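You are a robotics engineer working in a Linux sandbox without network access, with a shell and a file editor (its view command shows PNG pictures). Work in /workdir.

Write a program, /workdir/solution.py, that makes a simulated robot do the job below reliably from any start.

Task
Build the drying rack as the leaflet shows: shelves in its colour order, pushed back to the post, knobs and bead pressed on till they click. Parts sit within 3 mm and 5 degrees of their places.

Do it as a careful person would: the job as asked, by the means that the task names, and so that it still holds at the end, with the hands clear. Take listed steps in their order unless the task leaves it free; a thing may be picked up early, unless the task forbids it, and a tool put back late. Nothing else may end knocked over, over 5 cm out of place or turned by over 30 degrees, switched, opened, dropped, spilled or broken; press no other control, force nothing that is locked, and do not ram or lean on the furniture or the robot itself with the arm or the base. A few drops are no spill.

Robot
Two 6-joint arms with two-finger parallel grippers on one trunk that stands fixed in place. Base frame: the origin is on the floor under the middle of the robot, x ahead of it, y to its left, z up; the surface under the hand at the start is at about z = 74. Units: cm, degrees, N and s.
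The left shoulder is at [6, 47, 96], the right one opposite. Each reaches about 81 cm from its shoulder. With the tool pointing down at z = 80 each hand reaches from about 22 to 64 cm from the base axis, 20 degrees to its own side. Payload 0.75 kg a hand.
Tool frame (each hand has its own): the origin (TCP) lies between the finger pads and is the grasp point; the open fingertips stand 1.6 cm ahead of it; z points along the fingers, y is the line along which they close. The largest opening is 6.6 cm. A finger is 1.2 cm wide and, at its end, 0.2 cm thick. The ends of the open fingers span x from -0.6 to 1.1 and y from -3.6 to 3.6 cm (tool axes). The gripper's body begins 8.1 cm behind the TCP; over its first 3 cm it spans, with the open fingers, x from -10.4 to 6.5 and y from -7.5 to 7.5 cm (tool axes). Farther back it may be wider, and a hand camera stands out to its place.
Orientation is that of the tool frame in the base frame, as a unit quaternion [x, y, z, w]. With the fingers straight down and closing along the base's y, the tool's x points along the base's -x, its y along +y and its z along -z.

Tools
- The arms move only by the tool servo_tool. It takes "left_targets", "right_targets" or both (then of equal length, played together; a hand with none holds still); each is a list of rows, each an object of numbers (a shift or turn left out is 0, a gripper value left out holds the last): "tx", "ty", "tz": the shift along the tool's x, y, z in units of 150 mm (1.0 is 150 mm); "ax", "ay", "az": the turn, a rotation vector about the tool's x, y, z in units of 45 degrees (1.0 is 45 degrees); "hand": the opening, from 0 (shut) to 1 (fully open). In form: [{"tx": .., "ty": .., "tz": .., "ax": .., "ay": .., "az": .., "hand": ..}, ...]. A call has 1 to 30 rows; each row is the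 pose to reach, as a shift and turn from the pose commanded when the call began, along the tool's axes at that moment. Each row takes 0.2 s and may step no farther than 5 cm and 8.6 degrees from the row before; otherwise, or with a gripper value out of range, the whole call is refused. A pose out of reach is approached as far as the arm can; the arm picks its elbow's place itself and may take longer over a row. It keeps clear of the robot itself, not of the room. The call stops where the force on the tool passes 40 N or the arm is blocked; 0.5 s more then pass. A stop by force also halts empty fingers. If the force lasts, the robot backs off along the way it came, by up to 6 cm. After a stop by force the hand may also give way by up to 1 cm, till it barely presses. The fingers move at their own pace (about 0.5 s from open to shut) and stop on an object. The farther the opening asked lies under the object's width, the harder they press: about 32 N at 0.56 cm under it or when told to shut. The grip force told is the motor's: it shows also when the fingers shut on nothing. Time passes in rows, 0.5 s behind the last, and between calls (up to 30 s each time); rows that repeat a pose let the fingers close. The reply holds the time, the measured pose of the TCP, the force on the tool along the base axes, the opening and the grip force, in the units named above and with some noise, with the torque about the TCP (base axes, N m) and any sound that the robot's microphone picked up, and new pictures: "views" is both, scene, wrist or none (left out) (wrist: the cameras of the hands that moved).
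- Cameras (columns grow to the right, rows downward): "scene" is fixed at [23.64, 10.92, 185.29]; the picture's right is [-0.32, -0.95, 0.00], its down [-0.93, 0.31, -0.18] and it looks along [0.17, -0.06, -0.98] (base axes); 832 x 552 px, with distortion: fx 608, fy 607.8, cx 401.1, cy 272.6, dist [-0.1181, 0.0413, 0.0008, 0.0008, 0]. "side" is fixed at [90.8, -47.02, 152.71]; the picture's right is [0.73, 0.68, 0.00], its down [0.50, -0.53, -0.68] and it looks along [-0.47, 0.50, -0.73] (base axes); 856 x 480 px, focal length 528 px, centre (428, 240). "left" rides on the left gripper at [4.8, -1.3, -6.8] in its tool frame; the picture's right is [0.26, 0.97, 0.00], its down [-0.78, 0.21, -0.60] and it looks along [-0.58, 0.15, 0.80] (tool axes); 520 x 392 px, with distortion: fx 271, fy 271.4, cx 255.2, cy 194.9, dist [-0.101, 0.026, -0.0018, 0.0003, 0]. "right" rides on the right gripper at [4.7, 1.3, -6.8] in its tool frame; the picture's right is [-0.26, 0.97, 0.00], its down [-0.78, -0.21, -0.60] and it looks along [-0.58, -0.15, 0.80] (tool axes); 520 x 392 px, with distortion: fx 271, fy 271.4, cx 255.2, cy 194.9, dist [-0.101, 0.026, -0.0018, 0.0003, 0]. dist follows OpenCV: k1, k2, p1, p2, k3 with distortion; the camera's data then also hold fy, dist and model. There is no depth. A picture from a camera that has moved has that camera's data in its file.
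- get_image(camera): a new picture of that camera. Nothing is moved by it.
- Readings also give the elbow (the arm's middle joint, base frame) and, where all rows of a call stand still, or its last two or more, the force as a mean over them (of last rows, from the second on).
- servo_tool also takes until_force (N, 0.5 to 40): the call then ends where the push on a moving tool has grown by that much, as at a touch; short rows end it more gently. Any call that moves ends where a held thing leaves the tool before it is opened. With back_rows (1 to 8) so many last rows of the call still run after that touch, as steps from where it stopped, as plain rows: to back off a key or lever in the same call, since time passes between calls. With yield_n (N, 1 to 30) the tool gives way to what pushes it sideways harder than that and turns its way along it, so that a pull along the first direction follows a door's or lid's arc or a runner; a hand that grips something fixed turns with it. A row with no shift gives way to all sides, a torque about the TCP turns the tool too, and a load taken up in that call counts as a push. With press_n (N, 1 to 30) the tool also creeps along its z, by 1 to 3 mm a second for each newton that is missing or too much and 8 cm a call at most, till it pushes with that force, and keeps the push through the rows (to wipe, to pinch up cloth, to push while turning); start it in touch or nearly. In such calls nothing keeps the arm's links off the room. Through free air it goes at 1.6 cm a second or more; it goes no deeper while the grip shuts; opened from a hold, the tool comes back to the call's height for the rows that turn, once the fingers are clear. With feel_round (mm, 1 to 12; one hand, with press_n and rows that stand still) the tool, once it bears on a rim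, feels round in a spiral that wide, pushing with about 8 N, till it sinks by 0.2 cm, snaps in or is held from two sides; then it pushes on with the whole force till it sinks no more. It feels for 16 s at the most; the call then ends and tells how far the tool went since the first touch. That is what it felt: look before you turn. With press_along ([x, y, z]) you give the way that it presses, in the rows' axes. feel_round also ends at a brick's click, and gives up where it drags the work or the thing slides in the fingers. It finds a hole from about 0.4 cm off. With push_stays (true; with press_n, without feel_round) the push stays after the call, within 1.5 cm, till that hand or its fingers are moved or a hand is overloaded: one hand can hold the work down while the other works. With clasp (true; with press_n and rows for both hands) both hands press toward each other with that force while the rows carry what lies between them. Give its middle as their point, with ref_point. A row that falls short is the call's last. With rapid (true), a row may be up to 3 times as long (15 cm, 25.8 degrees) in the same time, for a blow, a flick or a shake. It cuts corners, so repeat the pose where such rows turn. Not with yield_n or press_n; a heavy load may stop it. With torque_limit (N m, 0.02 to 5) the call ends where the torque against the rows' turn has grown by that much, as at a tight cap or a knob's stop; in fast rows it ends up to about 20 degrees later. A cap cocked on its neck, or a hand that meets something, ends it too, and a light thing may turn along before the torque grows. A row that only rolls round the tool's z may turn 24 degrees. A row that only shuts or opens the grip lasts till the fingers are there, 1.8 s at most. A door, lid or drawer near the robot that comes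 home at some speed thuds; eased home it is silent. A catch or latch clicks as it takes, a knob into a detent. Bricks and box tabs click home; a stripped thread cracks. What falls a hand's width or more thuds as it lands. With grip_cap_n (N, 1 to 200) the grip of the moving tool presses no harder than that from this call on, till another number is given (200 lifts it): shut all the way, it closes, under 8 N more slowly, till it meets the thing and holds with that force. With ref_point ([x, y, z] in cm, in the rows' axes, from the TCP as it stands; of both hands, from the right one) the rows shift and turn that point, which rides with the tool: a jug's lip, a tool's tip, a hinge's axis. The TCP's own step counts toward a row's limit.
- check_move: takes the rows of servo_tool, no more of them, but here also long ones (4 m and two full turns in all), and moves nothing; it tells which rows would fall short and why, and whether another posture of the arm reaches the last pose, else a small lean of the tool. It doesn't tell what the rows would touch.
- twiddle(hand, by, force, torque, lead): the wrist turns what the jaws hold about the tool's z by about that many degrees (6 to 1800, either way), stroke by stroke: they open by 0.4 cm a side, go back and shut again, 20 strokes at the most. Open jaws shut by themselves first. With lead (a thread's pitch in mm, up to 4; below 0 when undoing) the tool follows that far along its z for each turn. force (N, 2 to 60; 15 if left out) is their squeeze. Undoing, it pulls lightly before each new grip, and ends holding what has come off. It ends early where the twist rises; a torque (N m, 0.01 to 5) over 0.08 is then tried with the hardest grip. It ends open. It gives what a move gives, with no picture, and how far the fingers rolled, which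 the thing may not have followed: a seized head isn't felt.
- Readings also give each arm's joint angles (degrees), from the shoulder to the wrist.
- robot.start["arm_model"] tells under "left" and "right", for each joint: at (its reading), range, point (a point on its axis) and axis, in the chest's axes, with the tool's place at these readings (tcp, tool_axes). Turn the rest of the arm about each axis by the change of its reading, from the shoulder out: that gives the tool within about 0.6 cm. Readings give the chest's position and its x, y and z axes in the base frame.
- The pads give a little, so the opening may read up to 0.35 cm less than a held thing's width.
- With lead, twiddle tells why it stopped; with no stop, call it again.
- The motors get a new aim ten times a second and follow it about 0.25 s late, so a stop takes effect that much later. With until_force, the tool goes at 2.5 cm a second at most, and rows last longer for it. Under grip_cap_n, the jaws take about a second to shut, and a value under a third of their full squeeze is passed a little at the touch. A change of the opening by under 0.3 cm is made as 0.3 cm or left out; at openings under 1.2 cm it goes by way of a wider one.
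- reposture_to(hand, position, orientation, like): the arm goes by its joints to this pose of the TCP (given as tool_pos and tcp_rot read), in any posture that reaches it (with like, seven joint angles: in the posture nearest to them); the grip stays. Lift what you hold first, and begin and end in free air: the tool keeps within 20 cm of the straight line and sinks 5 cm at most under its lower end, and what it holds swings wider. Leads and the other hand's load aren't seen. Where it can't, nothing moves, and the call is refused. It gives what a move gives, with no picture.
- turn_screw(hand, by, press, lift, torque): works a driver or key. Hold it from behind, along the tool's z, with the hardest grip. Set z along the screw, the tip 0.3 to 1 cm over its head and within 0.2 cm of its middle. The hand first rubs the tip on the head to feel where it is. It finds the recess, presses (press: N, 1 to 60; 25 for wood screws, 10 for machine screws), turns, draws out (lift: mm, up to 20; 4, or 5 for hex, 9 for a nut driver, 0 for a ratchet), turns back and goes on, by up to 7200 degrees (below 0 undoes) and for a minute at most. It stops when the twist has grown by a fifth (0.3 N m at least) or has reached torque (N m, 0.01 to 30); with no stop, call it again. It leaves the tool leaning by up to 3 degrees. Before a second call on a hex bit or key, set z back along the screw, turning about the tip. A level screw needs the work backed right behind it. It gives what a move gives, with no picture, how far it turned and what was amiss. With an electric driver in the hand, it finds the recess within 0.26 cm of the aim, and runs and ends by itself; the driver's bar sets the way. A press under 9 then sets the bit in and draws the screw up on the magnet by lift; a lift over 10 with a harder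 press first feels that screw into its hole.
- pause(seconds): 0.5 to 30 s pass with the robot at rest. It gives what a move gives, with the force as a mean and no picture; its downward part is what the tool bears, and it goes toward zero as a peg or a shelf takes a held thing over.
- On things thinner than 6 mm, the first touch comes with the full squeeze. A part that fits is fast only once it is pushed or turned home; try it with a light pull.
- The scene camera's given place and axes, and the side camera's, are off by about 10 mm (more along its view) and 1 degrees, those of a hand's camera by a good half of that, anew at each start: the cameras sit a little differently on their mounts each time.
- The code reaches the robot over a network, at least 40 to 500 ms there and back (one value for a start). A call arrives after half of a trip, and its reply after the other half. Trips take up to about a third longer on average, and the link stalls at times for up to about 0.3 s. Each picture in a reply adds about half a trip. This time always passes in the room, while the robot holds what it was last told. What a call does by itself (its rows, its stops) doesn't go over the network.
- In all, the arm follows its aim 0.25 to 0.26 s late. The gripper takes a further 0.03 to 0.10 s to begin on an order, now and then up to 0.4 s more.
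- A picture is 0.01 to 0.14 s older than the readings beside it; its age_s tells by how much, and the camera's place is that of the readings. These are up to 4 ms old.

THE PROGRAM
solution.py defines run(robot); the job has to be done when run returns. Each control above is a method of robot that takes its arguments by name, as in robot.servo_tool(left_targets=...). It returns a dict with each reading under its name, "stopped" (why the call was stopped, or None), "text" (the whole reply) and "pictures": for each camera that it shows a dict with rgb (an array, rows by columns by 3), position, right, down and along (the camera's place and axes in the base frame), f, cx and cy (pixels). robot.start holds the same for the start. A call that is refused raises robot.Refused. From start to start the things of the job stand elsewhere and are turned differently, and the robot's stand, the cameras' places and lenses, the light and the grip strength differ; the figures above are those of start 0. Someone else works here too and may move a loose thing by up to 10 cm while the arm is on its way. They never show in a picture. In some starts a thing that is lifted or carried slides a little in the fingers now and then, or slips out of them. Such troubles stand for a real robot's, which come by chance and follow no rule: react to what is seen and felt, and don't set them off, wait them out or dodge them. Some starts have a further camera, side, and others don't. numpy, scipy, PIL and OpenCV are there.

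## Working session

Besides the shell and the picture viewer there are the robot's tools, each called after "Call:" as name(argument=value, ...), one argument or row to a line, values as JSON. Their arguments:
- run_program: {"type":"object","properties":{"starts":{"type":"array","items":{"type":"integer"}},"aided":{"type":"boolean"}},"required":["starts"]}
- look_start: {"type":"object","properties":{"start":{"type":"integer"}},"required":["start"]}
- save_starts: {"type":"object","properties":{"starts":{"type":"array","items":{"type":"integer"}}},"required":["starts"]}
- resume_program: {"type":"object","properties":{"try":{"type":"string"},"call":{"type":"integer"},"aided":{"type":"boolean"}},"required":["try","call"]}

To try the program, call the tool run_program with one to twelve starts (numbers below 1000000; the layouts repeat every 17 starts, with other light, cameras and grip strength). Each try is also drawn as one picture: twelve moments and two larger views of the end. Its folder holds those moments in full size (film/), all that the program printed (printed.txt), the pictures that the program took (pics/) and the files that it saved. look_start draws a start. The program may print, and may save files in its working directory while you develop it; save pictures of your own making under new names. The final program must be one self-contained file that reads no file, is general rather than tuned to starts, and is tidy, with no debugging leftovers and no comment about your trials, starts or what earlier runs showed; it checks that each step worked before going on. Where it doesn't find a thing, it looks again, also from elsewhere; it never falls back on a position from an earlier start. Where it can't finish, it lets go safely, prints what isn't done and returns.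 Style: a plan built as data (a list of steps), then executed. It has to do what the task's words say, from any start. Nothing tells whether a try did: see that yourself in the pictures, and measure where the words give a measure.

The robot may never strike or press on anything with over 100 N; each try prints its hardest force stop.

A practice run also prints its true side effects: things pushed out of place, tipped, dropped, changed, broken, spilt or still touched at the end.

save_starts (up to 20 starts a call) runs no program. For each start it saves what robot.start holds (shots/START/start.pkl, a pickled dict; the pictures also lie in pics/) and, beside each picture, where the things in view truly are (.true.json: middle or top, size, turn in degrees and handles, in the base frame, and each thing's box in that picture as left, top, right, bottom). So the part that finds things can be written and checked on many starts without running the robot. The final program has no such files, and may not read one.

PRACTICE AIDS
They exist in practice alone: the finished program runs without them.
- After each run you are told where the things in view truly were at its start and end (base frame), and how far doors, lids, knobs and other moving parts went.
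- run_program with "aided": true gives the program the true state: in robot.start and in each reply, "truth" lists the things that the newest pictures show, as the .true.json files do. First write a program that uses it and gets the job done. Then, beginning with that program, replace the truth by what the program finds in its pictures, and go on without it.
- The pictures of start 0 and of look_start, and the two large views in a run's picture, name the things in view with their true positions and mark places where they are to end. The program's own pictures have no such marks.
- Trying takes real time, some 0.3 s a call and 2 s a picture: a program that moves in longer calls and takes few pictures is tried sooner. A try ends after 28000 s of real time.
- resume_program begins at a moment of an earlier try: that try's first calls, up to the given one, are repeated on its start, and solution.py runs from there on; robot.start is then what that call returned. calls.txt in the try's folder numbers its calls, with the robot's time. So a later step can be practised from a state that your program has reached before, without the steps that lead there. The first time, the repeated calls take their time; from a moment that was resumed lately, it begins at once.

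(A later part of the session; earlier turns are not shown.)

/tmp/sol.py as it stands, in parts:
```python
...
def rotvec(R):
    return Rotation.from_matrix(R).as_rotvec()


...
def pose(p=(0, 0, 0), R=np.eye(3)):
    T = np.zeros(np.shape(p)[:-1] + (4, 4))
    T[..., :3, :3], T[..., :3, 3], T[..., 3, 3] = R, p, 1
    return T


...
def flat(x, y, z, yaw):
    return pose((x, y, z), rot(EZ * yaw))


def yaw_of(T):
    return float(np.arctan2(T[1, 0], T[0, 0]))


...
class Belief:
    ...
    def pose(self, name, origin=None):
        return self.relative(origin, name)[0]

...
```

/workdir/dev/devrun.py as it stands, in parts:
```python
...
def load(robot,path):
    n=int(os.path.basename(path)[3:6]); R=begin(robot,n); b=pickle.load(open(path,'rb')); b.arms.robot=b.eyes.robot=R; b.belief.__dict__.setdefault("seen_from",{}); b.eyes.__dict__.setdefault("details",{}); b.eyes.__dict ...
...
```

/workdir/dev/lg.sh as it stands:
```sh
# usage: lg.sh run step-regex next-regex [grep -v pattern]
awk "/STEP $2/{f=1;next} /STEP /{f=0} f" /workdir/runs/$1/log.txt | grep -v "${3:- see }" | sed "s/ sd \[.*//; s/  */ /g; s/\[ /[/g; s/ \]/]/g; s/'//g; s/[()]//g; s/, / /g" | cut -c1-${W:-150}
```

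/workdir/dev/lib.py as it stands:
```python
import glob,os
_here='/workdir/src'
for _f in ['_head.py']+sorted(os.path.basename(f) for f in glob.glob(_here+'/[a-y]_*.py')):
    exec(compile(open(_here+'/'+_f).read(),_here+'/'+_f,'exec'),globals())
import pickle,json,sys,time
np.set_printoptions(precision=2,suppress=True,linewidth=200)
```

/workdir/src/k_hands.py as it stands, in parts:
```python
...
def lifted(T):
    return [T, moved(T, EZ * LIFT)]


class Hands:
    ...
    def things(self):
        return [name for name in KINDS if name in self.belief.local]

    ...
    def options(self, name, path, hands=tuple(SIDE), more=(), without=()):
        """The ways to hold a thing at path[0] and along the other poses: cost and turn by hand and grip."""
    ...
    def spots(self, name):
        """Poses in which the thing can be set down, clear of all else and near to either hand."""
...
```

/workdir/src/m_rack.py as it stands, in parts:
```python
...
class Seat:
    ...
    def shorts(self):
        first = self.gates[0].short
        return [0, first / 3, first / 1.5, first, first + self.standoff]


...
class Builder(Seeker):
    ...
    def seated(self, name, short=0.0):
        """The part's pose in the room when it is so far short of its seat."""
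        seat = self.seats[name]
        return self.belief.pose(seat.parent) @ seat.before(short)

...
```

Call:
run_program(
  starts=[69,71,73,78],
)

```text
start 69: the program ran to its end; ended at 832 s after 510 calls; force stops 0; side effects: none; picture: runs/034_start69/film.png
truly, at the start (base frame, cm): rack base middle [48.2, 3.7, 75.0], turned 75.0 degrees; side panel middle [49.0, 43.1, 85.4], turned -90.0 degrees; side panel middle [49.0, -39.1, 85.4], turned 90.0 degrees; stop post middle [45.5, 19.5, 82.1], turned -90.0 degrees; yoke middle [51.8, -25.0, 76.0], turned -90.0 degrees; handle rod middle [52.1, 27.9, 76.1], turned 0.0 degrees; slatted shelf middle [32.2, 23.7, 75.5], turned -90.0 degrees; slatted shelf middle [32.2, -34.3, 75.5], turned -90.0 degrees; slatted shelf middle [32.2, 38.3, 75.5], turned -90.0 degrees; slatted shelf middle [32.2, -19.7, 75.5], turned -90.0 degrees; end bead middle [45.1, -15.5, 75.7], turned -180.0 degrees; shelf knob middle [47.4, 39.1, 75.5], turned 27.0 degrees; shelf knob middle [35.4, -8.8, 74.9], turned 170.0 degrees; shelf knob middle [56.5, 22.7, 75.2], turned -134.0 degrees; shelf knob middle [35.9, -44.3, 74.9], turned 0.0 degrees; rack board middle [39.0, 31.0, 75.1], turned -90.0 degrees
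truly, at the end (base frame, cm): rack base middle [45.5, 3.6, 75.0], turned -73.0 degrees; side panel middle [43.1, 8.8, 85.1], turned -73.0 degrees; side panel middle [46.4, -2.1, 85.1], turned 107.0 degrees; stop post middle [50.9, 5.3, 81.7], turned -106.0 degrees; yoke middle [44.8, 3.4, 91.5], turned -73.0 degrees; handle rod middle [44.7, 3.7, 94.1], turned 17.0 degrees; slatted shelf middle [29.0, -1.1, 74.9], turned -73.0 degrees; slatted shelf middle [32.2, -34.3, 75.5], turned -90.0 degrees; slatted shelf middle [32.2, 38.3, 75.5], turned -90.0 degrees; slatted shelf middle [32.2, -19.7, 75.5], turned -90.0 degrees; end bead middle [47.1, -4.2, 94.1], turned -163.0 degrees; shelf knob middle [47.4, 39.1, 75.5], turned 27.0 degrees; shelf knob middle [35.4, -8.8, 74.9], turned 170.0 degrees; shelf knob middle [56.5, 22.7, 75.2], turned -134.0 degrees; shelf knob middle [35.9, -44.3, 74.9], turned 0.0 degrees; rack board middle [39.0, -27.0, 75.1], turned -90.0 degrees
set the base straight: the fingers did not get down to the base
slide shelf 1 in: the base is not where it was
slide shelf 1 in: the base is not where it was
slide shelf 1 in: the base is not where it was
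slide shelf 1 in: the base is not where it was
slide shelf 1 in: the base is not where it was
slide shelf 1 in: the base is not where it was
slide shelf 1 in: the base is not where it was
slide shelf 1 in: the base is not where it was
while letting go: there is no place to put the blue shelf down
failed slide shelf 1 in

start 71: the program ran to its end; ended at 611 s after 364 calls; force stops 0; side effects: none; picture: runs/034_start71/film.png
truly, at the start (base frame, cm): rack base middle [46.5, 12.6, 75.0], turned 178.0 degrees; side panel middle [54.0, 53.1, 85.4], turned -90.0 degrees; side panel middle [54.0, -29.1, 85.4], turned 90.0 degrees; stop post middle [50.5, 29.5, 82.1], turned -90.0 degrees; yoke middle [56.8, -15.0, 76.0], turned -90.0 degrees; handle rod middle [57.1, 37.9, 76.1], turned 0.0 degrees; slatted shelf middle [37.2, 33.7, 75.5], turned -90.0 degrees; slatted shelf middle [37.2, -24.3, 75.5], turned -90.0 degrees; slatted shelf middle [36.0, 56.8, 75.5], turned 91.0 degrees; slatted shelf middle [36.6, -4.9, 75.5], turned -178.0 degrees; end bead middle [50.1, -5.5, 75.7], turned -180.0 degrees; shelf knob middle [63.2, 36.9, 74.9], turned 53.0 degrees; shelf knob middle [53.9, -1.3, 75.3], turned -67.0 degrees; shelf knob middle [77.0, 51.4, 74.9], turned -135.0 degrees; shelf knob middle [55.1, -34.6, 74.9], turned 7.0 degrees; rack board middle [44.0, 41.0, 75.1], turned -90.0 degrees
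truly, at the end (base frame, cm): rack base middle [45.0, 13.7, 75.0], turned -70.0 degrees; side panel middle [42.4, 18.7, 85.1], turned -70.0 degrees; side panel middle [46.2, 8.0, 85.1], turned 110.0 degrees; stop post middle [50.4, 15.6, 81.7], turned -22.0 degrees; yoke middle [44.3, 13.4, 91.5], turned 110.0 degrees; handle rod middle [44.3, 13.5, 94.1], turned 20.0 degrees; slatted shelf middle [28.4, 7.8, 74.9], turned -71.0 degrees; slatted shelf middle [37.2, -24.3, 75.5], turned -90.0 degrees; slatted shelf middle [36.1, 56.8, 75.5], turned 91.0 degrees; slatted shelf middle [36.6, -4.9, 75.5], turned -178.0 degrees; end bead middle [47.1, 5.7, 94.1], turned -160.0 degrees; shelf knob middle [63.2, 36.9, 74.9], turned 53.0 degrees; shelf knob middle [53.9, -1.3, 75.3], turned -68.0 degrees; shelf knob middle [77.0, 51.4, 74.9], turned -135.0 degrees; shelf knob middle [55.1, -34.6, 74.9], turned 7.0 degrees; rack board middle [44.0, -17.0, 75.1], turned -90.0 degrees
slide shelf 1 in: the base is not where it was
slide shelf 1 in: the base is not where it was
slide shelf 1 in: there is no place to put the blue shelf down
slide shelf 1 in: the base is not where it was
slide shelf 1 in: there is no place to put the blue shelf down
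slide shelf 1 in: the base is not where it was
slide shelf 1 in: there is no place to put the blue shelf down
slide shelf 1 in: the base is not where it was
while letting go: there is no place to put the blue shelf down
failed slide shelf 1 in

start 73: the program ran to its end; ended at 612 s after 426 calls; force stops 0; side effects: none; picture: runs/034_start73/film.png
truly, at the start (base frame, cm): rack base middle [46.0, -8.6, 75.0], turned -116.0 degrees; side panel middle [53.6, 32.9, 85.4], turned -88.0 degrees; side panel middle [54.0, -49.1, 85.4], turned 90.0 degrees; stop post middle [50.8, 9.2, 82.1], turned -88.0 degrees; yoke middle [56.8, -35.0, 76.0], turned -90.0 degrees; handle rod middle [57.1, 17.8, 76.1], turned 2.0 degrees; slatted shelf middle [37.4, 13.1, 75.5], turned -88.0 degrees; slatted shelf middle [40.1, -48.3, 75.5], turned -176.0 degrees; slatted shelf middle [37.3, 31.8, 75.5], turned -95.0 degrees; slatted shelf middle [37.2, -29.7, 75.5], turned -90.0 degrees; end bead middle [50.2, -25.5, 75.7], turned -180.0 degrees; shelf knob middle [51.5, 26.5, 75.5], turned 163.0 degrees; shelf knob middle [55.0, -22.8, 75.5], turned -125.0 degrees; shelf knob middle [67.2, 24.3, 74.9], turned -119.0 degrees; shelf knob middle [53.3, -54.0, 74.9], turned 22.0 degrees; rack board middle [44.0, -37.0, 75.1], turned -90.0 degrees
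truly, at the end (base frame, cm): rack base middle [45.2, -9.0, 75.0], turned -114.0 degrees; side panel middle [46.8, -3.5, 85.1], turned -114.0 degrees; side panel middle [42.1, -13.9, 85.1], turned 66.0 degrees; stop post middle [50.4, -11.4, 81.7], turned 10.0 degrees; yoke middle [44.4, -8.7, 91.4], turned 65.0 degrees; handle rod middle [44.5, -8.6, 94.1], turned -24.0 degrees; slatted shelf middle [42.5, -7.9, 78.1], turned -113.0 degrees; slatted shelf middle [40.1, -48.3, 75.5], turned -176.0 degrees; slatted shelf middle [37.3, 31.8, 75.5], turned -95.0 degrees; slatted shelf middle [37.2, -29.7, 75.5], turned -90.0 degrees; end bead middle [41.1, -16.0, 94.1], turned -24.0 degrees; shelf knob middle [36.5, -5.3, 79.0], turned -85.0 degrees; shelf knob middle [55.0, -22.8, 75.5], turned -125.0 degrees; shelf knob middle [67.2, 24.3, 74.9], turned -119.0 degrees; shelf knob middle [53.3, -54.0, 74.9], turned 22.0 degrees
press the bead on: the fingers did not shut on the bead as they should
slide shelf 2 in: no hand can take the green shelf to its place
slide shelf 2 in: no hand can take the green shelf to its place
slide shelf 2 in: no hand can take the green shelf to its place
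slide shelf 2 in: no hand can take the green shelf to its place
slide shelf 2 in: no hand can take the green shelf to its place
slide shelf 2 in: no hand can take the green shelf to its place
slide shelf 2 in: no hand can take the green shelf to its place
slide shelf 2 in: no hand can take the green shelf to its place
failed slide shelf 2 in

start 78: the program ran to its end; ended at 874 s after 463 calls; force stops 0; side effects: none; picture: runs/034_start78/film.png
truly, at the start (base frame, cm): rack base middle [52.6, -4.9, 75.0], turned 10.0 degrees; side panel middle [54.0, 38.1, 85.4], turned -90.0 degrees; side panel middle [54.0, -44.1, 85.4], turned 90.0 degrees; stop post middle [50.5, 14.5, 82.1], turned -90.0 degrees; yoke middle [56.8, -30.0, 76.0], turned -90.0 degrees; handle rod middle [57.1, 22.9, 76.1], turned 0.0 degrees; slatted shelf middle [40.2, 17.4, 75.5], turned -171.0 degrees; slatted shelf middle [37.2, -39.3, 75.5], turned -90.0 degrees; slatted shelf middle [37.2, 33.3, 75.5], turned -90.0 degrees; slatted shelf middle [37.2, -24.7, 75.5], turned -90.0 degrees; end bead middle [50.2, -20.5, 75.7], turned -180.0 degrees; shelf knob middle [61.9, 33.8, 74.9], turned 72.0 degrees; shelf knob middle [64.1, -19.3, 74.9], turned 2.0 degrees; shelf knob middle [52.5, 18.4, 75.5], turned 52.0 degrees; shelf knob middle [40.4, -49.7, 74.9], turned 127.0 degrees; rack board middle [44.0, 26.0, 75.1], turned -90.0 degrees
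truly, at the end (base frame, cm): rack base middle [44.4, -0.5, 75.0], turned -82.0 degrees; side panel middle [42.8, 5.0, 85.1], turned -82.0 degrees; side panel middle [44.4, -6.2, 85.1], turned 98.0 degrees; stop post middle [50.0, 0.3, 81.7], turned -124.0 degrees; yoke middle [43.6, -0.6, 91.5], turned -82.0 degrees; handle rod middle [43.6, -0.5, 94.1], turned -172.0 degrees; slatted shelf middle [27.3, -3.1, 74.9], turned -84.0 degrees; slatted shelf middle [37.2, -39.3, 75.5], turned -90.0 degrees; slatted shelf middle [37.2, 33.3, 75.5], turned -90.0 degrees; slatted shelf middle [37.1, -24.7, 75.5], turned -90.0 degrees; end bead middle [44.7, -8.7, 94.1], turned -160.0 degrees; shelf knob middle [61.9, 33.8, 74.9], turned 72.0 degrees; shelf knob middle [64.1, -19.3, 74.9], turned 2.0 degrees; shelf knob middle [52.5, 18.4, 75.5], turned 52.0 degrees; shelf knob middle [40.4, -49.7, 74.9], turned 127.0 degrees; rack board middle [43.9, -32.0, 75.1], turned -90.0 degrees
slide shelf 1 in: the base is not where it was
slide shelf 1 in: the move was hindered: stopped in row 6 (left hand): the held thing left the tool; the commanded pose is now the measured one
slide shelf 1 in: the base is not where it was
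slide shelf 1 in: the base is not where it was
slide shelf 1 in: there is no place to put the blue shelf down
slide shelf 1 in: the base is not where it was
slide shelf 1 in: there is no place to put the blue shelf down
slide shelf 1 in: the base is not where it was
while letting go: there is no place to put the blue shelf down
failed slide shelf 1 in
```

```bash
cd /workdir; for s in 69 71 78; do echo == $s; W=120 bash dev/lg.sh 034_start$s "blue shelf" XXX | awk '/choice/{n++} {print}' | grep -v "miss\|spot" | grep -B7 -A3 -m1 TROUBLE; done; echo; W=120 bash dev/lg.sh 034_start78 "blue shelf" XXX | grep -B3 -A22 "held thing" | head -50
```

```text
== 69
 357 554.5 see left blue shelf sup 0.84 n 406 far 12 sur 0 [-0.04 0.01 -0.04 -0.03 0.05 0.04]
 357 554.5 note choice blue shelf left cost 0.3 grip 30 stops 2
 359 557.1 see left blue shelf sup 0.77 n 646 far 13 sur 0 [-0.01 0.01 -0.02 0.14 0.14 0.06]
 364 563.9 note grip blue shelf 3.30 for 3.38 force 32.3
 366 565.8 see left blue shelf sup 0.81 n 636 far 9 sur 4 [0.02 -0.08 -0.06 -0.21 0.33 0.05]
 370 578.2 see left blue shelf sup 0.82 n 641 far 9 sur 7 [0. 0.05 -0.01 0.21 0.11 0.06]
 370 578.2 nose 14.07 [-0.6 0. 8.62] [1.09 1.69 0.11] [-2.9 9.2 0.0] lean 0.00
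 370 578.2 TROUBLE the base is not where it was
 373 580.3 see left blue shelf sup 0.82 n 641 far 9 sur 0 [0. 0.01 -0.01 0.09 0.08 0.01]
 375 586.3 see scene base sup 0.59 n 550 far 132 sur 0 [-0.03 0.02 0.03 0.05 0.05 0.07]
 375 586.3 see scene left board sup 0.90 n 296 far 146 sur 0 [-0.02 0. -0.16 -0.01 0.24 0.05]
== 71
 300 504.6 see left blue shelf sup 0.85 n 897 far 16 sur 1 [0.01 0.02 -0.03 -0.24 -0.16 -0.]
 300 504.6 note choice blue shelf left cost 0.3 grip 30 stops 2
 302 509.4 see left blue shelf sup 0.77 n 702 far 13 sur 1 [0.01 0.04 0.01 0.3 0.13 0.15]
 307 516.2 note grip blue shelf 3.28 for 3.38 force 30.9
 309 518.2 see left blue shelf sup 0.76 n 653 far 9 sur 2 [0.09 -0.03 -0.05 0.25 0.1 0.46]
 313 531.8 see left blue shelf sup 0.80 n 656 far 9 sur 4 [-0. 0.01 0.04 -0.13 -0.02 0.11]
 313 531.8 nose 14.44 [-0.21 -0. 8.64] [0.93 1.16 -0.22] [-3.1 7.2 -0.7] lean 0.00
 313 531.8 TROUBLE the base is not where it was
 316 534.1 see left blue shelf sup 0.80 n 654 far 9 sur 0 [0.01 -0. 0.01 -0.04 0.04 0.09]
 318 539.2 see scene base sup 0.57 n 536 far 139 sur 2 [-0.01 0.04 0.01 -0.39 0.22 0.21]
 318 539.2 see scene left board sup 0.82 n 280 far 152 sur 6 [-0.19 0.16 -0.17 0.5 0.02 0.09]
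== 78
 368 683.5 note choice blue shelf left cost 0.5 grip 30 stops 2
 370 686.8 see left blue shelf sup 0.79 n 791 far 15 sur 1 [0.04 0.09 0.01 0.14 0.48 0.31]
 375 694.8 note grip blue shelf 3.30 for 3.38 force 33.1
 377 696.9 see left blue shelf sup 0.72 n 810 far 10 sur 1 [0.05 0.03 -0.05 0.3 0.05 0.55]
 381 713.1 see left blue shelf sup 0.69 n 821 far 11 sur 85 [-0.11 -0.13 0.42 -2.33 -0.5 -0.81]
 381 713.1 nose 14.37 [-0.37 -0. 8.04] [-2.62 0.63 0.51] [-3.5 10.8 -1.2] lean 0.00
 381 713.1 TROUBLE the base is not where it was
 384 716.1 see left blue shelf sup 0.77 n 825 far 11 sur 0 [0. -0. 0.03 -0.59 -0.09 -0.02]
 386 722.6 see scene base sup 0.49 n 485 far 135 sur 3 [0.12 0.05 0.12 0.13 -0.34 -0.09]
 386 722.6 see scene left board sup 0.82 n 211 far 155 sur 2 [-0.09 0.03 0.03 -0.07 0.56 -0.15]

 399 749.1 see left blue shelf sup 0.79 n 711 far 14 sur 1 [0.01 -0.05 -0. 0.22 -0.08 -0.01]
 402 755.0 miss take [0.07 0.13 -0.]
 404 758.1 note grip blue shelf 3.30 for 3.38 force 33.2
 405 760.9 ! servo_tool stopped in row 6 left hand: the held thing left the tool; the commanded pose is now the measured
 405 760.9 TROUBLE the move was hindered: stopped in row 6 left hand: the held thing left the tool; the commanded pose i
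 412 772.0 see scene base sup 0.54 n 514 far 136 sur 0 [-0. -0.03 0.12 0.13 0.01 -0.]
 412 772.0 see scene left board sup 0.80 n 244 far 154 sur 0 [-0.08 0.02 0.02 -0.11 0.36 -0.16]
 412 772.0 see scene right board sup 0.87 n 249 far 142 sur 0 [-0.03 0.06 0.04 -0.13 -0.09 -0.05]
 412 772.0 see scene blue shelf sup 0.72 n 428 far 146 sur 54 [0.79 0.98 -0.19 -2.66 -0.46 -0.92]
 412 772.0 see scene green shelf sup 0.89 n 542 far 142 sur 0 [0.01 0.04 0.04 -0.02 -0.06 -0.03]
 412 772.0 see scene yellow shelf sup 0.76 n 407 far 156 sur 1 [-0. 0.01 0.03 0.05 -0.12 -0.15]
 412 772.0 see scene red shelf sup 0.88 n 536 far 142 sur 1 [-0. 0.04 0.02 0.07 -0.07 -0.04]
 414 774.9 spot scene blue shelf [0.58 0.45 0.28] [36.5 17.86 74.19] 
 414 774.9 see scene blue shelf sup 0.79 n 424 far 150 sur 2 [0.07 0.16 -0.03 -0.01 -0.32 0.06]
 414 774.9 note choice blue shelf left cost 1.7 grip 28 stops 2
 416 780.5 see left blue shelf sup 0.82 n 830 far 14 sur 1 [-0.04 -0.09 0. -0.04 -0.69 0.2]
 419 786.1 miss take [0.11 0.07 0.09]
 420 787.3 note grip blue shelf 3.28 for 3.38 force 33.0
 422 789.5 see left blue shelf sup 0.74 n 814 far 10 sur 2 [0.07 0. -0.03 0.04 -0.62 0.58]
 426 803.8 see left blue shelf sup 0.70 n 826 far 10 sur 57 [-0.07 -0.13 0.33 -2.16 -0.78 -0.82]
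 426 803.8 nose 14.41 [-0.38 0. 8.41] [-2.01 0.85 0.45] [-3.1 11.3 -1.0] lean 0.00
 426 803.8 TROUBLE the base is not where it was
 429 806.8 see left blue shelf sup 0.77 n 794 far 10 sur 0 [0. 0. 0.01 -0.28 -0.14 0.06]
 431 811.9 see scene base sup 0.50 n 488 far 135 sur 0 [-0. 0. 0.1 0.03 -0.03 -0.07]
 431 811.9 see scene left board sup 0.79 n 176 far 156 sur 2 [-0.11 0.02 0. -0.06 0.49 -0.13]
 431 811.9 see scene right board sup 0.79 n 248 far 143 sur 0 [-0.02 0.05 0.03 -0.21 -0.13 0.03]
 431 811.9 see scene green shelf sup 0.89 n 542 far 142 sur 0 [0.01 0.03 0.04 -0.02 -0.05 -0.02]
```

```bash
cd /workdir; ls runs/034_start73/*.pkl | xargs -n1 basename | tr '\n' ' '; grep "site\|choice\|TROUBLE" runs/034_start73/log.txt | head -16 | cut -c1-110; cat > dev/t41.py <<'E'
from devrun import *
b=pickle.load(open(sys.argv[1],'rb')); name=sys.argv[2]
G['file']=sys.stdout
T=b.belief.pose(name); print(T[:3,3],rotvec(T[:3,:3])/DEG,'base',b.belief.pose('base')[:3,3],rotvec(b.belief.pose('base')[:3,:3])/DEG)
path=[b.seated(name,d) for d in b.seats[name].shorts()]
f=lambda o:{k:round(v[0],1) for k,v in o.items()}
print('take',f(b.options(name,lifted(T)))); print('put',f(b.options(name,path)))
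for S in b.spots(name): print(S[:3,3],round(yaw_of(S)/DEG),f(b.options(name,lifted(S))).__len__())
print(b.clutter.centres[:,:2].round().tolist())
for n in b.things(): print(n,b.belief.pose(n)[:3,3],end='; ')
E
python dev/t41.py runs/034_start73/ck_*green_shelf.pkl "green shelf"
```

```text
calls.pkl ck_000_survey.pkl ck_009_leaflet.pkl ck_010_base.pkl ck_026_left_panel.pkl ck_055_right_panel.pkl ck_088_post.pkl ck_125_yoke.pkl ck_164_rod.pkl ck_235_bead.pkl ck_298_blue_shelf.pkl ck_334_blue_knob.pkl ck_408_green_shelf.pkl   10   28.9   note site cost 39.5
  10   28.9   note site [45.   -9.   -1.99]
  26   77.7   note site [45.   -9.   -1.99]
  26   77.7   note choice left panel left cost 0.9 grip 16 stops 2
  55  117.8   note choice right panel right cost 0.0 grip 11 stops 2
  88  165.4   note choice post right cost 4.9 grip 31 stops 2
 125  223.8   note choice yoke right cost 0.1 grip 7 stops 2
 164  274.8   note choice rod left cost 3.2 grip 1 stops 2
 235  350.8   note choice bead right cost 0.7 grip 6 stops 2
 243  364.8 TROUBLE the fingers did not shut on the bead as they should
 245  367.2   note choice bead right cost 0.7 grip 6 stops 2
 298  440.7   note choice blue shelf left cost 3.1 grip 15 stops 2
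 336  490.2   note choice blue knob left cost 0.3 grip 4 stops 2
 408  591.4 TROUBLE no hand can take the green shelf to its place
 410  593.8 TROUBLE no hand can take the green shelf to its place
 412  595.5 TROUBLE no hand can take the green shelf to its place
[ 40.54 -50.54  74.6 ] [   0.8    -0.54 -175.89] base [45.41 -8.95 76.18] [  -0.05   -0.13 -114.68]
take {}
put {('left', 6): np.float64(5.8), ('left', 8): np.float64(1.5), ('left', 10): np.float64(0.2), ('left', 12): np.float64(0.1), ('left', 13): np.float64(1.3), ('left', 14): np.float64(0.2), ('left', 15): np.float64(0.2), ('left', 16): np.float64(0.3), ('left', 17): np.float64(0.3), ('left', 28): np.float64(2.8), ('left', 30): np.float64(0.8), ('left', 32): np.float64(0.2), ('left', 33): np.float64(0.3), ('left', 34): np.float64(0.4), ('left', 35): np.float64(0.4), ('right', 6): np.float64(1.9), ('right', 8): np.float64(0.5), ('right', 10): np.float64(0.1), ('right', 12): np.float64(0.1), ('right', 13): np.float64(1.3), ('right', 14): np.float64(0.2), ('right', 15): np.float64(0.2), ('right', 16): np.float64(0.3), ('right', 17): np.float64(0.3), ('right', 28): np.float64(2.1), ('right', 30): np.float64(0.7), ('right', 32): np.float64(0.2), ('right', 33): np.float64(0.4), ('right', 34): np.float64(0.4), ('right', 35): np.float64(0.4)}
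[40.   18.29 74.6 ] 0 16
[30.   -1.71 74.  ] 0 9
[36.38 15.62 74.6 ] 45 13
[37.72 16.   74.6 ] 90 31
[27.71 -2.   74.  ] 90 0
[35.72 12.   74.6 ] 90 30
[38.38 14.38 74.6 ] 135 36
[28.38 -5.62 74.  ] 135 0
[40.   13.71 74.6 ] 180 36
[36.   13.71 74.6 ] 180 36
[37.62 14.38 74.6 ] -135 14
[ 37.62 -45.62  74.6 ] -135 26
[39.62 14.38 74.6 ] -135 14
[40.28 12.   74.6 ] -90 26
[40.28 16.   74.6 ] -90 26
[ 40.28 -44.    74.6 ] -90 0
[37.62 15.62 74.6 ] -45 43
[39.62 15.62 74.6 ] -45 46
[[52.0, -70.0], [52.0, 50.0], [56.0, -70.0], [56.0, -66.0], [56.0, 50.0], [56.0, 54.0], [56.0, 58.0], [56.0, 62.0], [60.0, -70.0], [60.0, -66.0], [60.0, -62.0], [60.0, 54.0], [60.0, 58.0], [60.0, 62.0], [64.0, -70.0], [64.0, -66.0], [64.0, -62.0], [64.0, 54.0], [64.0, 58.0], [64.0, 62.0], [68.0, -70.0], [68.0, -66.0], [68.0, -62.0], [68.0, 50.0], [68.0, 54.0], [68.0, 62.0], [68.0, 66.0], [68.0, 70.0], [68.0, 74.0], [72.0, -74.0], [72.0, -70.0], [72.0, -66.0], [72.0, -62.0], [72.0, 62.0], [72.0, 66.0], [72.0, 70.0], [76.0, -70.0], [76.0, -66.0], [80.0, 62.0]]
base [45.41 -8.95 76.18]; left panel [47.25 -3.15 76.03]; right panel [ 42.24 -14.16  76.11]; post [ 50.61 -11.38  74.19]; yoke [44.74 -8.62 91.57]; rod [47.53 -2.63 94.28]; bead [ 41.21 -16.41  94.42]; left board [44.27 20.61 73.98]; right board [ 44.63 -37.15  74.03]; leaflet [ 70.54 -12.72  74.04]; blue shelf [44.8  -8.68 77.4 ]; green shelf [ 40.54 -50.54  74.6 ]; yellow shelf [40.06 31.89 74.6 ]; red shelf [ 39.78 -29.54  74.6 ]; blue knob [36.76 -5.12 79.25]; green knob [ 55.44 -22.82  75.45]; yellow knob [67.46 24.18 74.95]; red knob [ 53.43 -54.02  74.78]; 
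```

View /workdir/runs/034_start73/film.png

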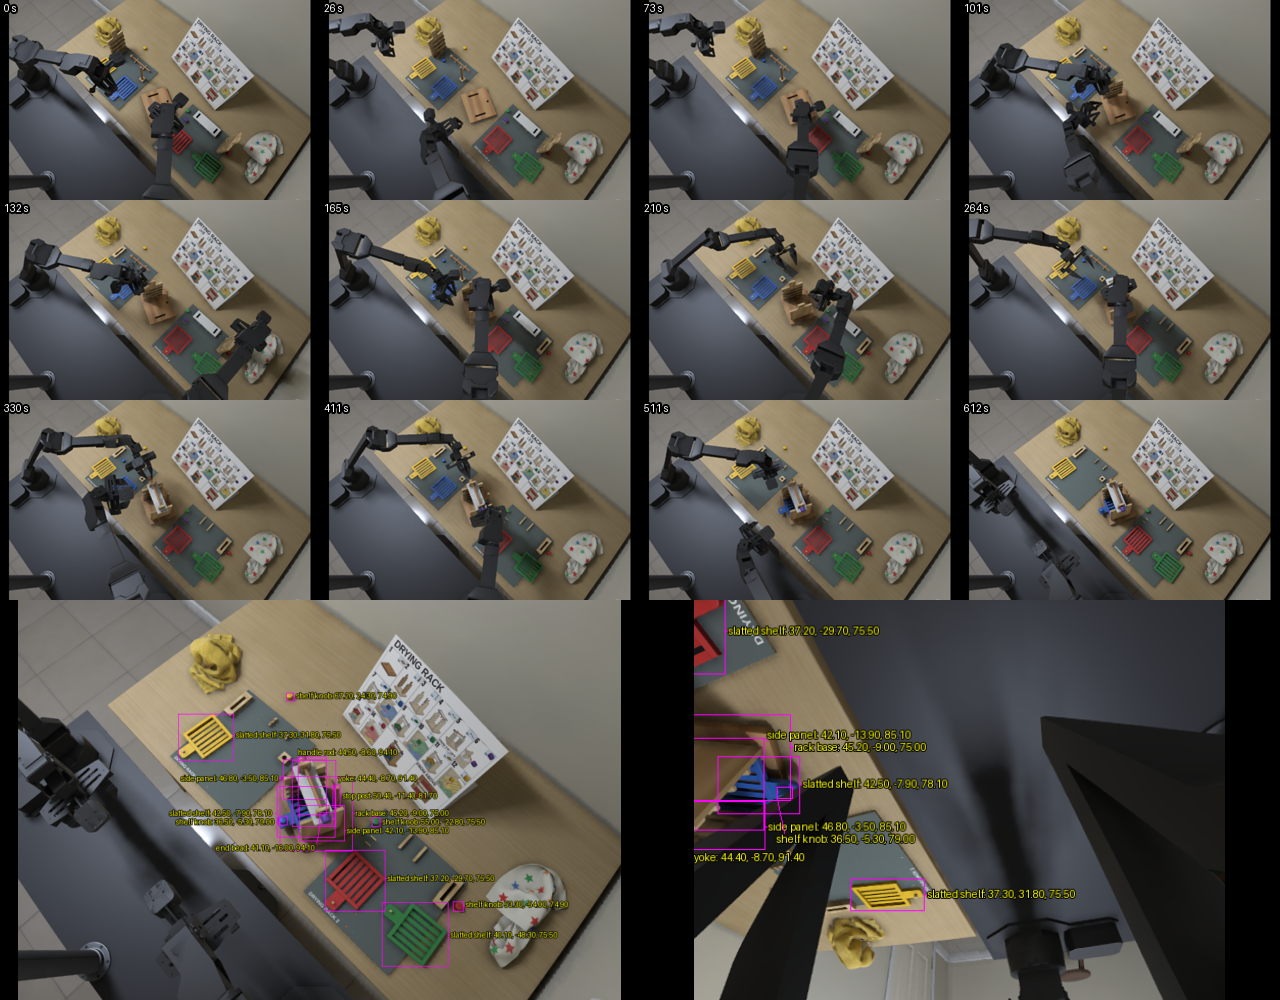

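```bash
cd /workdir; cat >> dev/t41.py <<'E'
print('\nlevel',f(b.options(name,lifted(flat(*T[:3,3],yaw_of(T))))))
E
python dev/t41.py runs/034_start73/ck_*green_shelf.pkl "green shelf" | tail -1 | cut -c1-200; W=120 bash dev/lg.sh 034_start73 "bead" XXX | head -14; echo; W=120 bash dev/lg.sh 034_start69 "base" XXX | head -24; echo;  W=120 bash dev/lg.sh 034_start73 "blue knob" | head -60; python dev/summ.py runs/034_*
```

```text
level {}
 235 350.8 note choice bead right cost 0.7 grip 6 stops 2
 237 356.1 see right bead sup 0.89 n 75 far 13 sur 2 [0.1 0.05 -0.18 -0.38 0.07 0.64]
 240 360.2 miss take [0.04 0.01 0.09]
 241 361.3 note grip bead 2.65 for 2.20 force 33.1
 243 364.8 TROUBLE the fingers did not shut on the bead as they should
 245 367.2 note choice bead right cost 0.7 grip 6 stops 2
 247 368.7 see right bead sup 0.90 n 75 far 13 sur 0 [-0.07 0.02 -0.09 -1.05 0.29 -0.42]
 250 373.4 miss take [0.03 -0. -0.03]
 251 374.4 note grip bead 2.05 for 2.20 force 32.8
 253 376.2 see right bead sup 0.85 n 66 far 8 sur 1 [-0.04 -0.01 0.05 0.03 -0.01 0.02]
 256 382.6 see right base sup 0.53 n 304 far 16 sur 5 [-0. 0. 0.07 -0.21 0.47 -0.61]
 256 382.6 see right rod sup 0.64 n 54 far 10 sur 5 [0.02 0.25 -0.21 -1.65 0.31 0.44]
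 256 382.6 see right bead sup 0.95 n 65 far 8 sur 13 [0.03 0.04 -0.14 1.55 -0.34 -0.11]
 256 382.6 see right mouth sup 0.64 n 54 far 10 sur 3 [0.07 0.31 -0.31 -0.51 -0. -0.12]

 10 31.4 note site cost 21.4
 10 31.4 note site [45. 3. -1.29]
 10 31.4 note drag left 26/36 cost 0.44
 12 65.1 see left base sup 0.80 n 303 far 14 sur 2 [-0.34 0.14 -0.29 -0.67 -0.07 0.09]
 18 72.5 miss take [0.35 -0.15 -0.03]
 20 75.4 TROUBLE the fingers did not get down to the base
 22 77.4 note site [45. 3. -1.29]
 22 77.4 note drag left 26/36 cost 0.44
 24 79.8 see left base sup 0.80 n 291 far 14 sur 1 [0.2 -0.03 -0.19 0.01 -0.86 0.5]
 28 85.8 miss take [0.17 -0.06 0.1]
 30 88.0 note grip base 2.18 for 2.22 force 33.0
 33 95.4 see left base sup 0.86 n 124 far 10 sur 8 [-0.09 0.24 0.14 -0.3 2.21 0.42]
 38 101.1 see left base sup 0.89 n 343 far 15 sur 4 [-0.26 -0.12 0.15 0.33 0.73 -0.97]
 38 101.1 note drag left 11/11 cost 0.00
 40 106.9 see left base sup 0.92 n 284 far 13 sur 1 [-0.06 -0.01 -0. -0.3 -0.24 -0.15]
 44 112.8 miss take [-0.04 0.01 0.07]
 45 113.8 note grip base 2.18 for 2.22 force 32.9
 48 118.6 see left base sup 0.87 n 210 far 9 sur 2 [-0.12 0.62 0.34 -0.01 3.11 -4.9]
 53 124.0 see left base sup 0.91 n 292 far 13 sur 1 [-0.04 -0.04 -0. -0.21 0.08 0.11]
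 53 124.0 note drag left 2/2 cost 0.00
 55 130.0 see left base sup 0.86 n 436 far 14 sur 0 [0. 0.01 -0. 0.26 0.03 -0.1]
 60 136.7 miss take [0.02 0.01 0.02]
 61 137.8 note grip base 2.18 for 2.22 force 33.0
 64 140.4 see left base sup 0.80 n 185 far 9 sur 6 [0.01 -0.01 -0.19 0.01 1.21 -0.07]

 336 490.2 note fits [0.89 0.71 0.78 0.83 0.79 0.73 0.73 0.65 0.65 0.64 0.66 0.65 0.71 0.73 0.74 0.71 0.73 0.65 0.63]
 336 490.2 hole blue knob 0.99 slant 0.97
 336 490.2 note lie 0 lead 0.19 slant 0.97
 336 490.2 note choice blue knob left cost 0.3 grip 4 stops 2
 341 498.8 miss take [0.29 0.07 0.14]
 343 501.1 note grip blue knob 2.00 for 2.10 force 33.2
 350 515.4 nose 2.91 [0. 0.05 -0.] [-0.31 0.76 -0.26] [-0.2 1.1 2.9] lean 0.07
 350 515.4 note peck blue knob 1.0 [0. 0.] mouth [0.01 0.03 -0.01]
 353 519.1 nose 0.92 [-0.7 -0.01 0.] [0.01 1.19 0.56] [-4.2 6.5 2.1] lean 0.06
 356 522.8 nose 1.71 [0.25 0.16 -0.] [0.99 -0.43 -0.06] [1.5 -3.1 3.8] lean 0.06
 359 526.2 nose 1.38 [-0.06 -0.02 0.] [0.45 0.12 -0.22] [-3.5 4.4 2.0] lean 0.06
 360 528.6 nose 0.65 [0.06 0.04 -0.] [0.52 -0.36 0.04] [-1.5 -0.1 2.3] lean 0.06
 362 528.6 nose 0.82 [0.04 -0. 0.] [-0.36 -0.22 -0.22] [-1.5 -0.1 2.3] lean 0.04
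 363 533.3 note wiggled
 365 533.3 nose 0.18 [-0.02 0.01 -0.] [0.83 -0.06 0.53] [-1.6 2.5 1.9] lean 0.06
 366 535.3 press 2 sunk 0.39 left [-0.12 0.27 -0.38 0.28 0.3  -0.01] [2.2 -3.3 2.8]
 367 536.7 press 4 sunk 0.74 left [-0.11 0.01 -0.37 -0.92 -0.24 -0.18] [0.6 -2.9 4.4]
 368 538.2 press 6 sunk 0.84 left [-0.13 -0.06 -0.09 0.57 -0.02 -0.08] [-6.9 11.5 9.6]
 369 539.6 press 8 sunk 1.03 left [-0.11 -0.12 -0.19 0.09 0.11 0.06] [-0.4 -1.4 17.1]
 370 541.0 press 10 sunk 1.11 left [-0.07 -0.18 -0.08 -0.13 0.04 -0.12] [-3.9 2.1 15.8]
 371 542.4 press 12 sunk 1.21 left [-0.12 -0.12 -0.1  -0.14 0.04 -0.14] [-0.4 -3.4 16.5]
 372 543.9 press 14 sunk 1.27 left [-0.12 -0.1  -0.06 -0.24 -0.26 -0.05] [-2.0 -5.0 21.1]
 375 546.1 nose 0.18 [0.02 -0. -0.] [1.28 0.37 -0.34] [-0.4 -0.4 0.7] lean -0.67
 379 549.6 seat blue knob [-0. 0.05 0.28 1.37 0.74 -0.31]
 381 549.6 seat blue shelf [0.01 0.1 0.01 0.65 -0.09 1.18]
 388 560.4 miss poke [-0.03 -0.01 -0.12]
 389 561.9 press 2 sunk 0.44 left [-0.18 0.22 -0.45 0.51 0.22 0.04] [-0.3 0.9 3.2]
 390 563.3 press 4 sunk 0.83 left [-0.01 0.03 -0.38 0.22 -0.03 -0.14] [0.2 -0.2 10.9]
 391 565.0 press 6 sunk 0.87 left [0.03 0.03 -0.04 0.43 -0.2  0.23] [0.6 -2.2 12.0]
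 392 566.4 press 8 sunk 0.94 left [0.01 -0.  -0.07 0.34 -0.17 0.1] [2.2 -6.3 16.2]
 393 567.8 press 10 sunk 0.99 left [-0.  -0.  -0.05 0.25 -0.14 -0.04] [2.5 -4.5 19.2]
 394 569.2 ! servo_tool None {heard: snap}
 394 569.2 press 12 sunk 1.11 left [-0.01 0.09 -0.12 0.09 0.26 0.12] [-0.7 2.5 16.2]
 398 574.7 seat blue shelf [0.01 -0.21 -0. 0.8 -0.19 1.02]
 405 588.2 miss poke [0.01 -0.03 -0.05]
 408 591.4 seat blue shelf [0.02 0.04 -0.06 0.41 -0.07 1.02]
034_start69 survey@0 28s; leaflet@9 0s; base@10 114s gr3 T:the fingers did not get down to the base; LP@69 61s pe2 w1; RP@112 41s w1; post@140 48s pe2 w1; yoke@172 60s; rod@215 74s pe2 w1; bead@277 91s po3 N10 snap; blueS@339 302s gr5 T:the base is not where it was,T:the base is not where it was,T:the base is not where it was,T:the base is not where it was,T:the base is not where it was,T:the base is not where it was,T:the base is not where it was,T:the base is not where it was,thud
034_start71 survey@0 26s; leaflet@9 0s; base@10 53s; LP@25 57s pe2 w1; RP@65 48s w1; post@98 44s w1; yoke@124 96s gr2; rod@177 66s pe2; bead@231 80s po2 N10 snap; blueS@283 129s gr2 T:the base is not where it was,T:the base is not where it was,T:there is no place to put the blue shelf down,T:the base is not where it was,T:there is no place to put the blue shelf down,T:the base is not where it was,T:there is no place to put the blue shelf down,T:the base is not where it was,thud
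034_start73 survey@0 25s; leaflet@9 0s; base@10 48s; LP@26 40s; RP@55 47s; post@88 58s w2; yoke@125 51s; rod@164 76s pe2 w2; bead@235 89s gr2 po2 N14 T:the fingers did not shut on the bead as they shoul,snap; blueS@298 43s; blueK@334 106s w1 po2 N12 snap; greenS@408 12s T:no hand can take the green shelf to its place,T:no hand can take the green shelf to its place,T:no hand can take the green shelf to its place,T:no hand can take the green shelf to its place,T:no hand can take the green shelf to its place,T:no hand can take the green shelf to its place,T:no hand can take the green shelf to its place,T:no hand can take the green shelf to its place
034_start78 survey@0 27s; leaflet@9 0s; base@10 82s gr2; LP@40 53s; RP@72 182s pe7 w12; post@169 59s pe2 w1; yoke@203 73s w2; rod@243 104s pe2 w1; bead@312 97s w1 po2 N12 snap; blueS@368 184s gr3 T:the base is not where it was,STOP,STOP,T:the move was hindered: stopped in row 6 (left hand,T:the base is not where it was,T:the base is not where it was,T:there is no place to put the blue shelf down,T:the base is not where it was,T:there is no place to put the blue shelf down,T:the base is not where it was,thud
```

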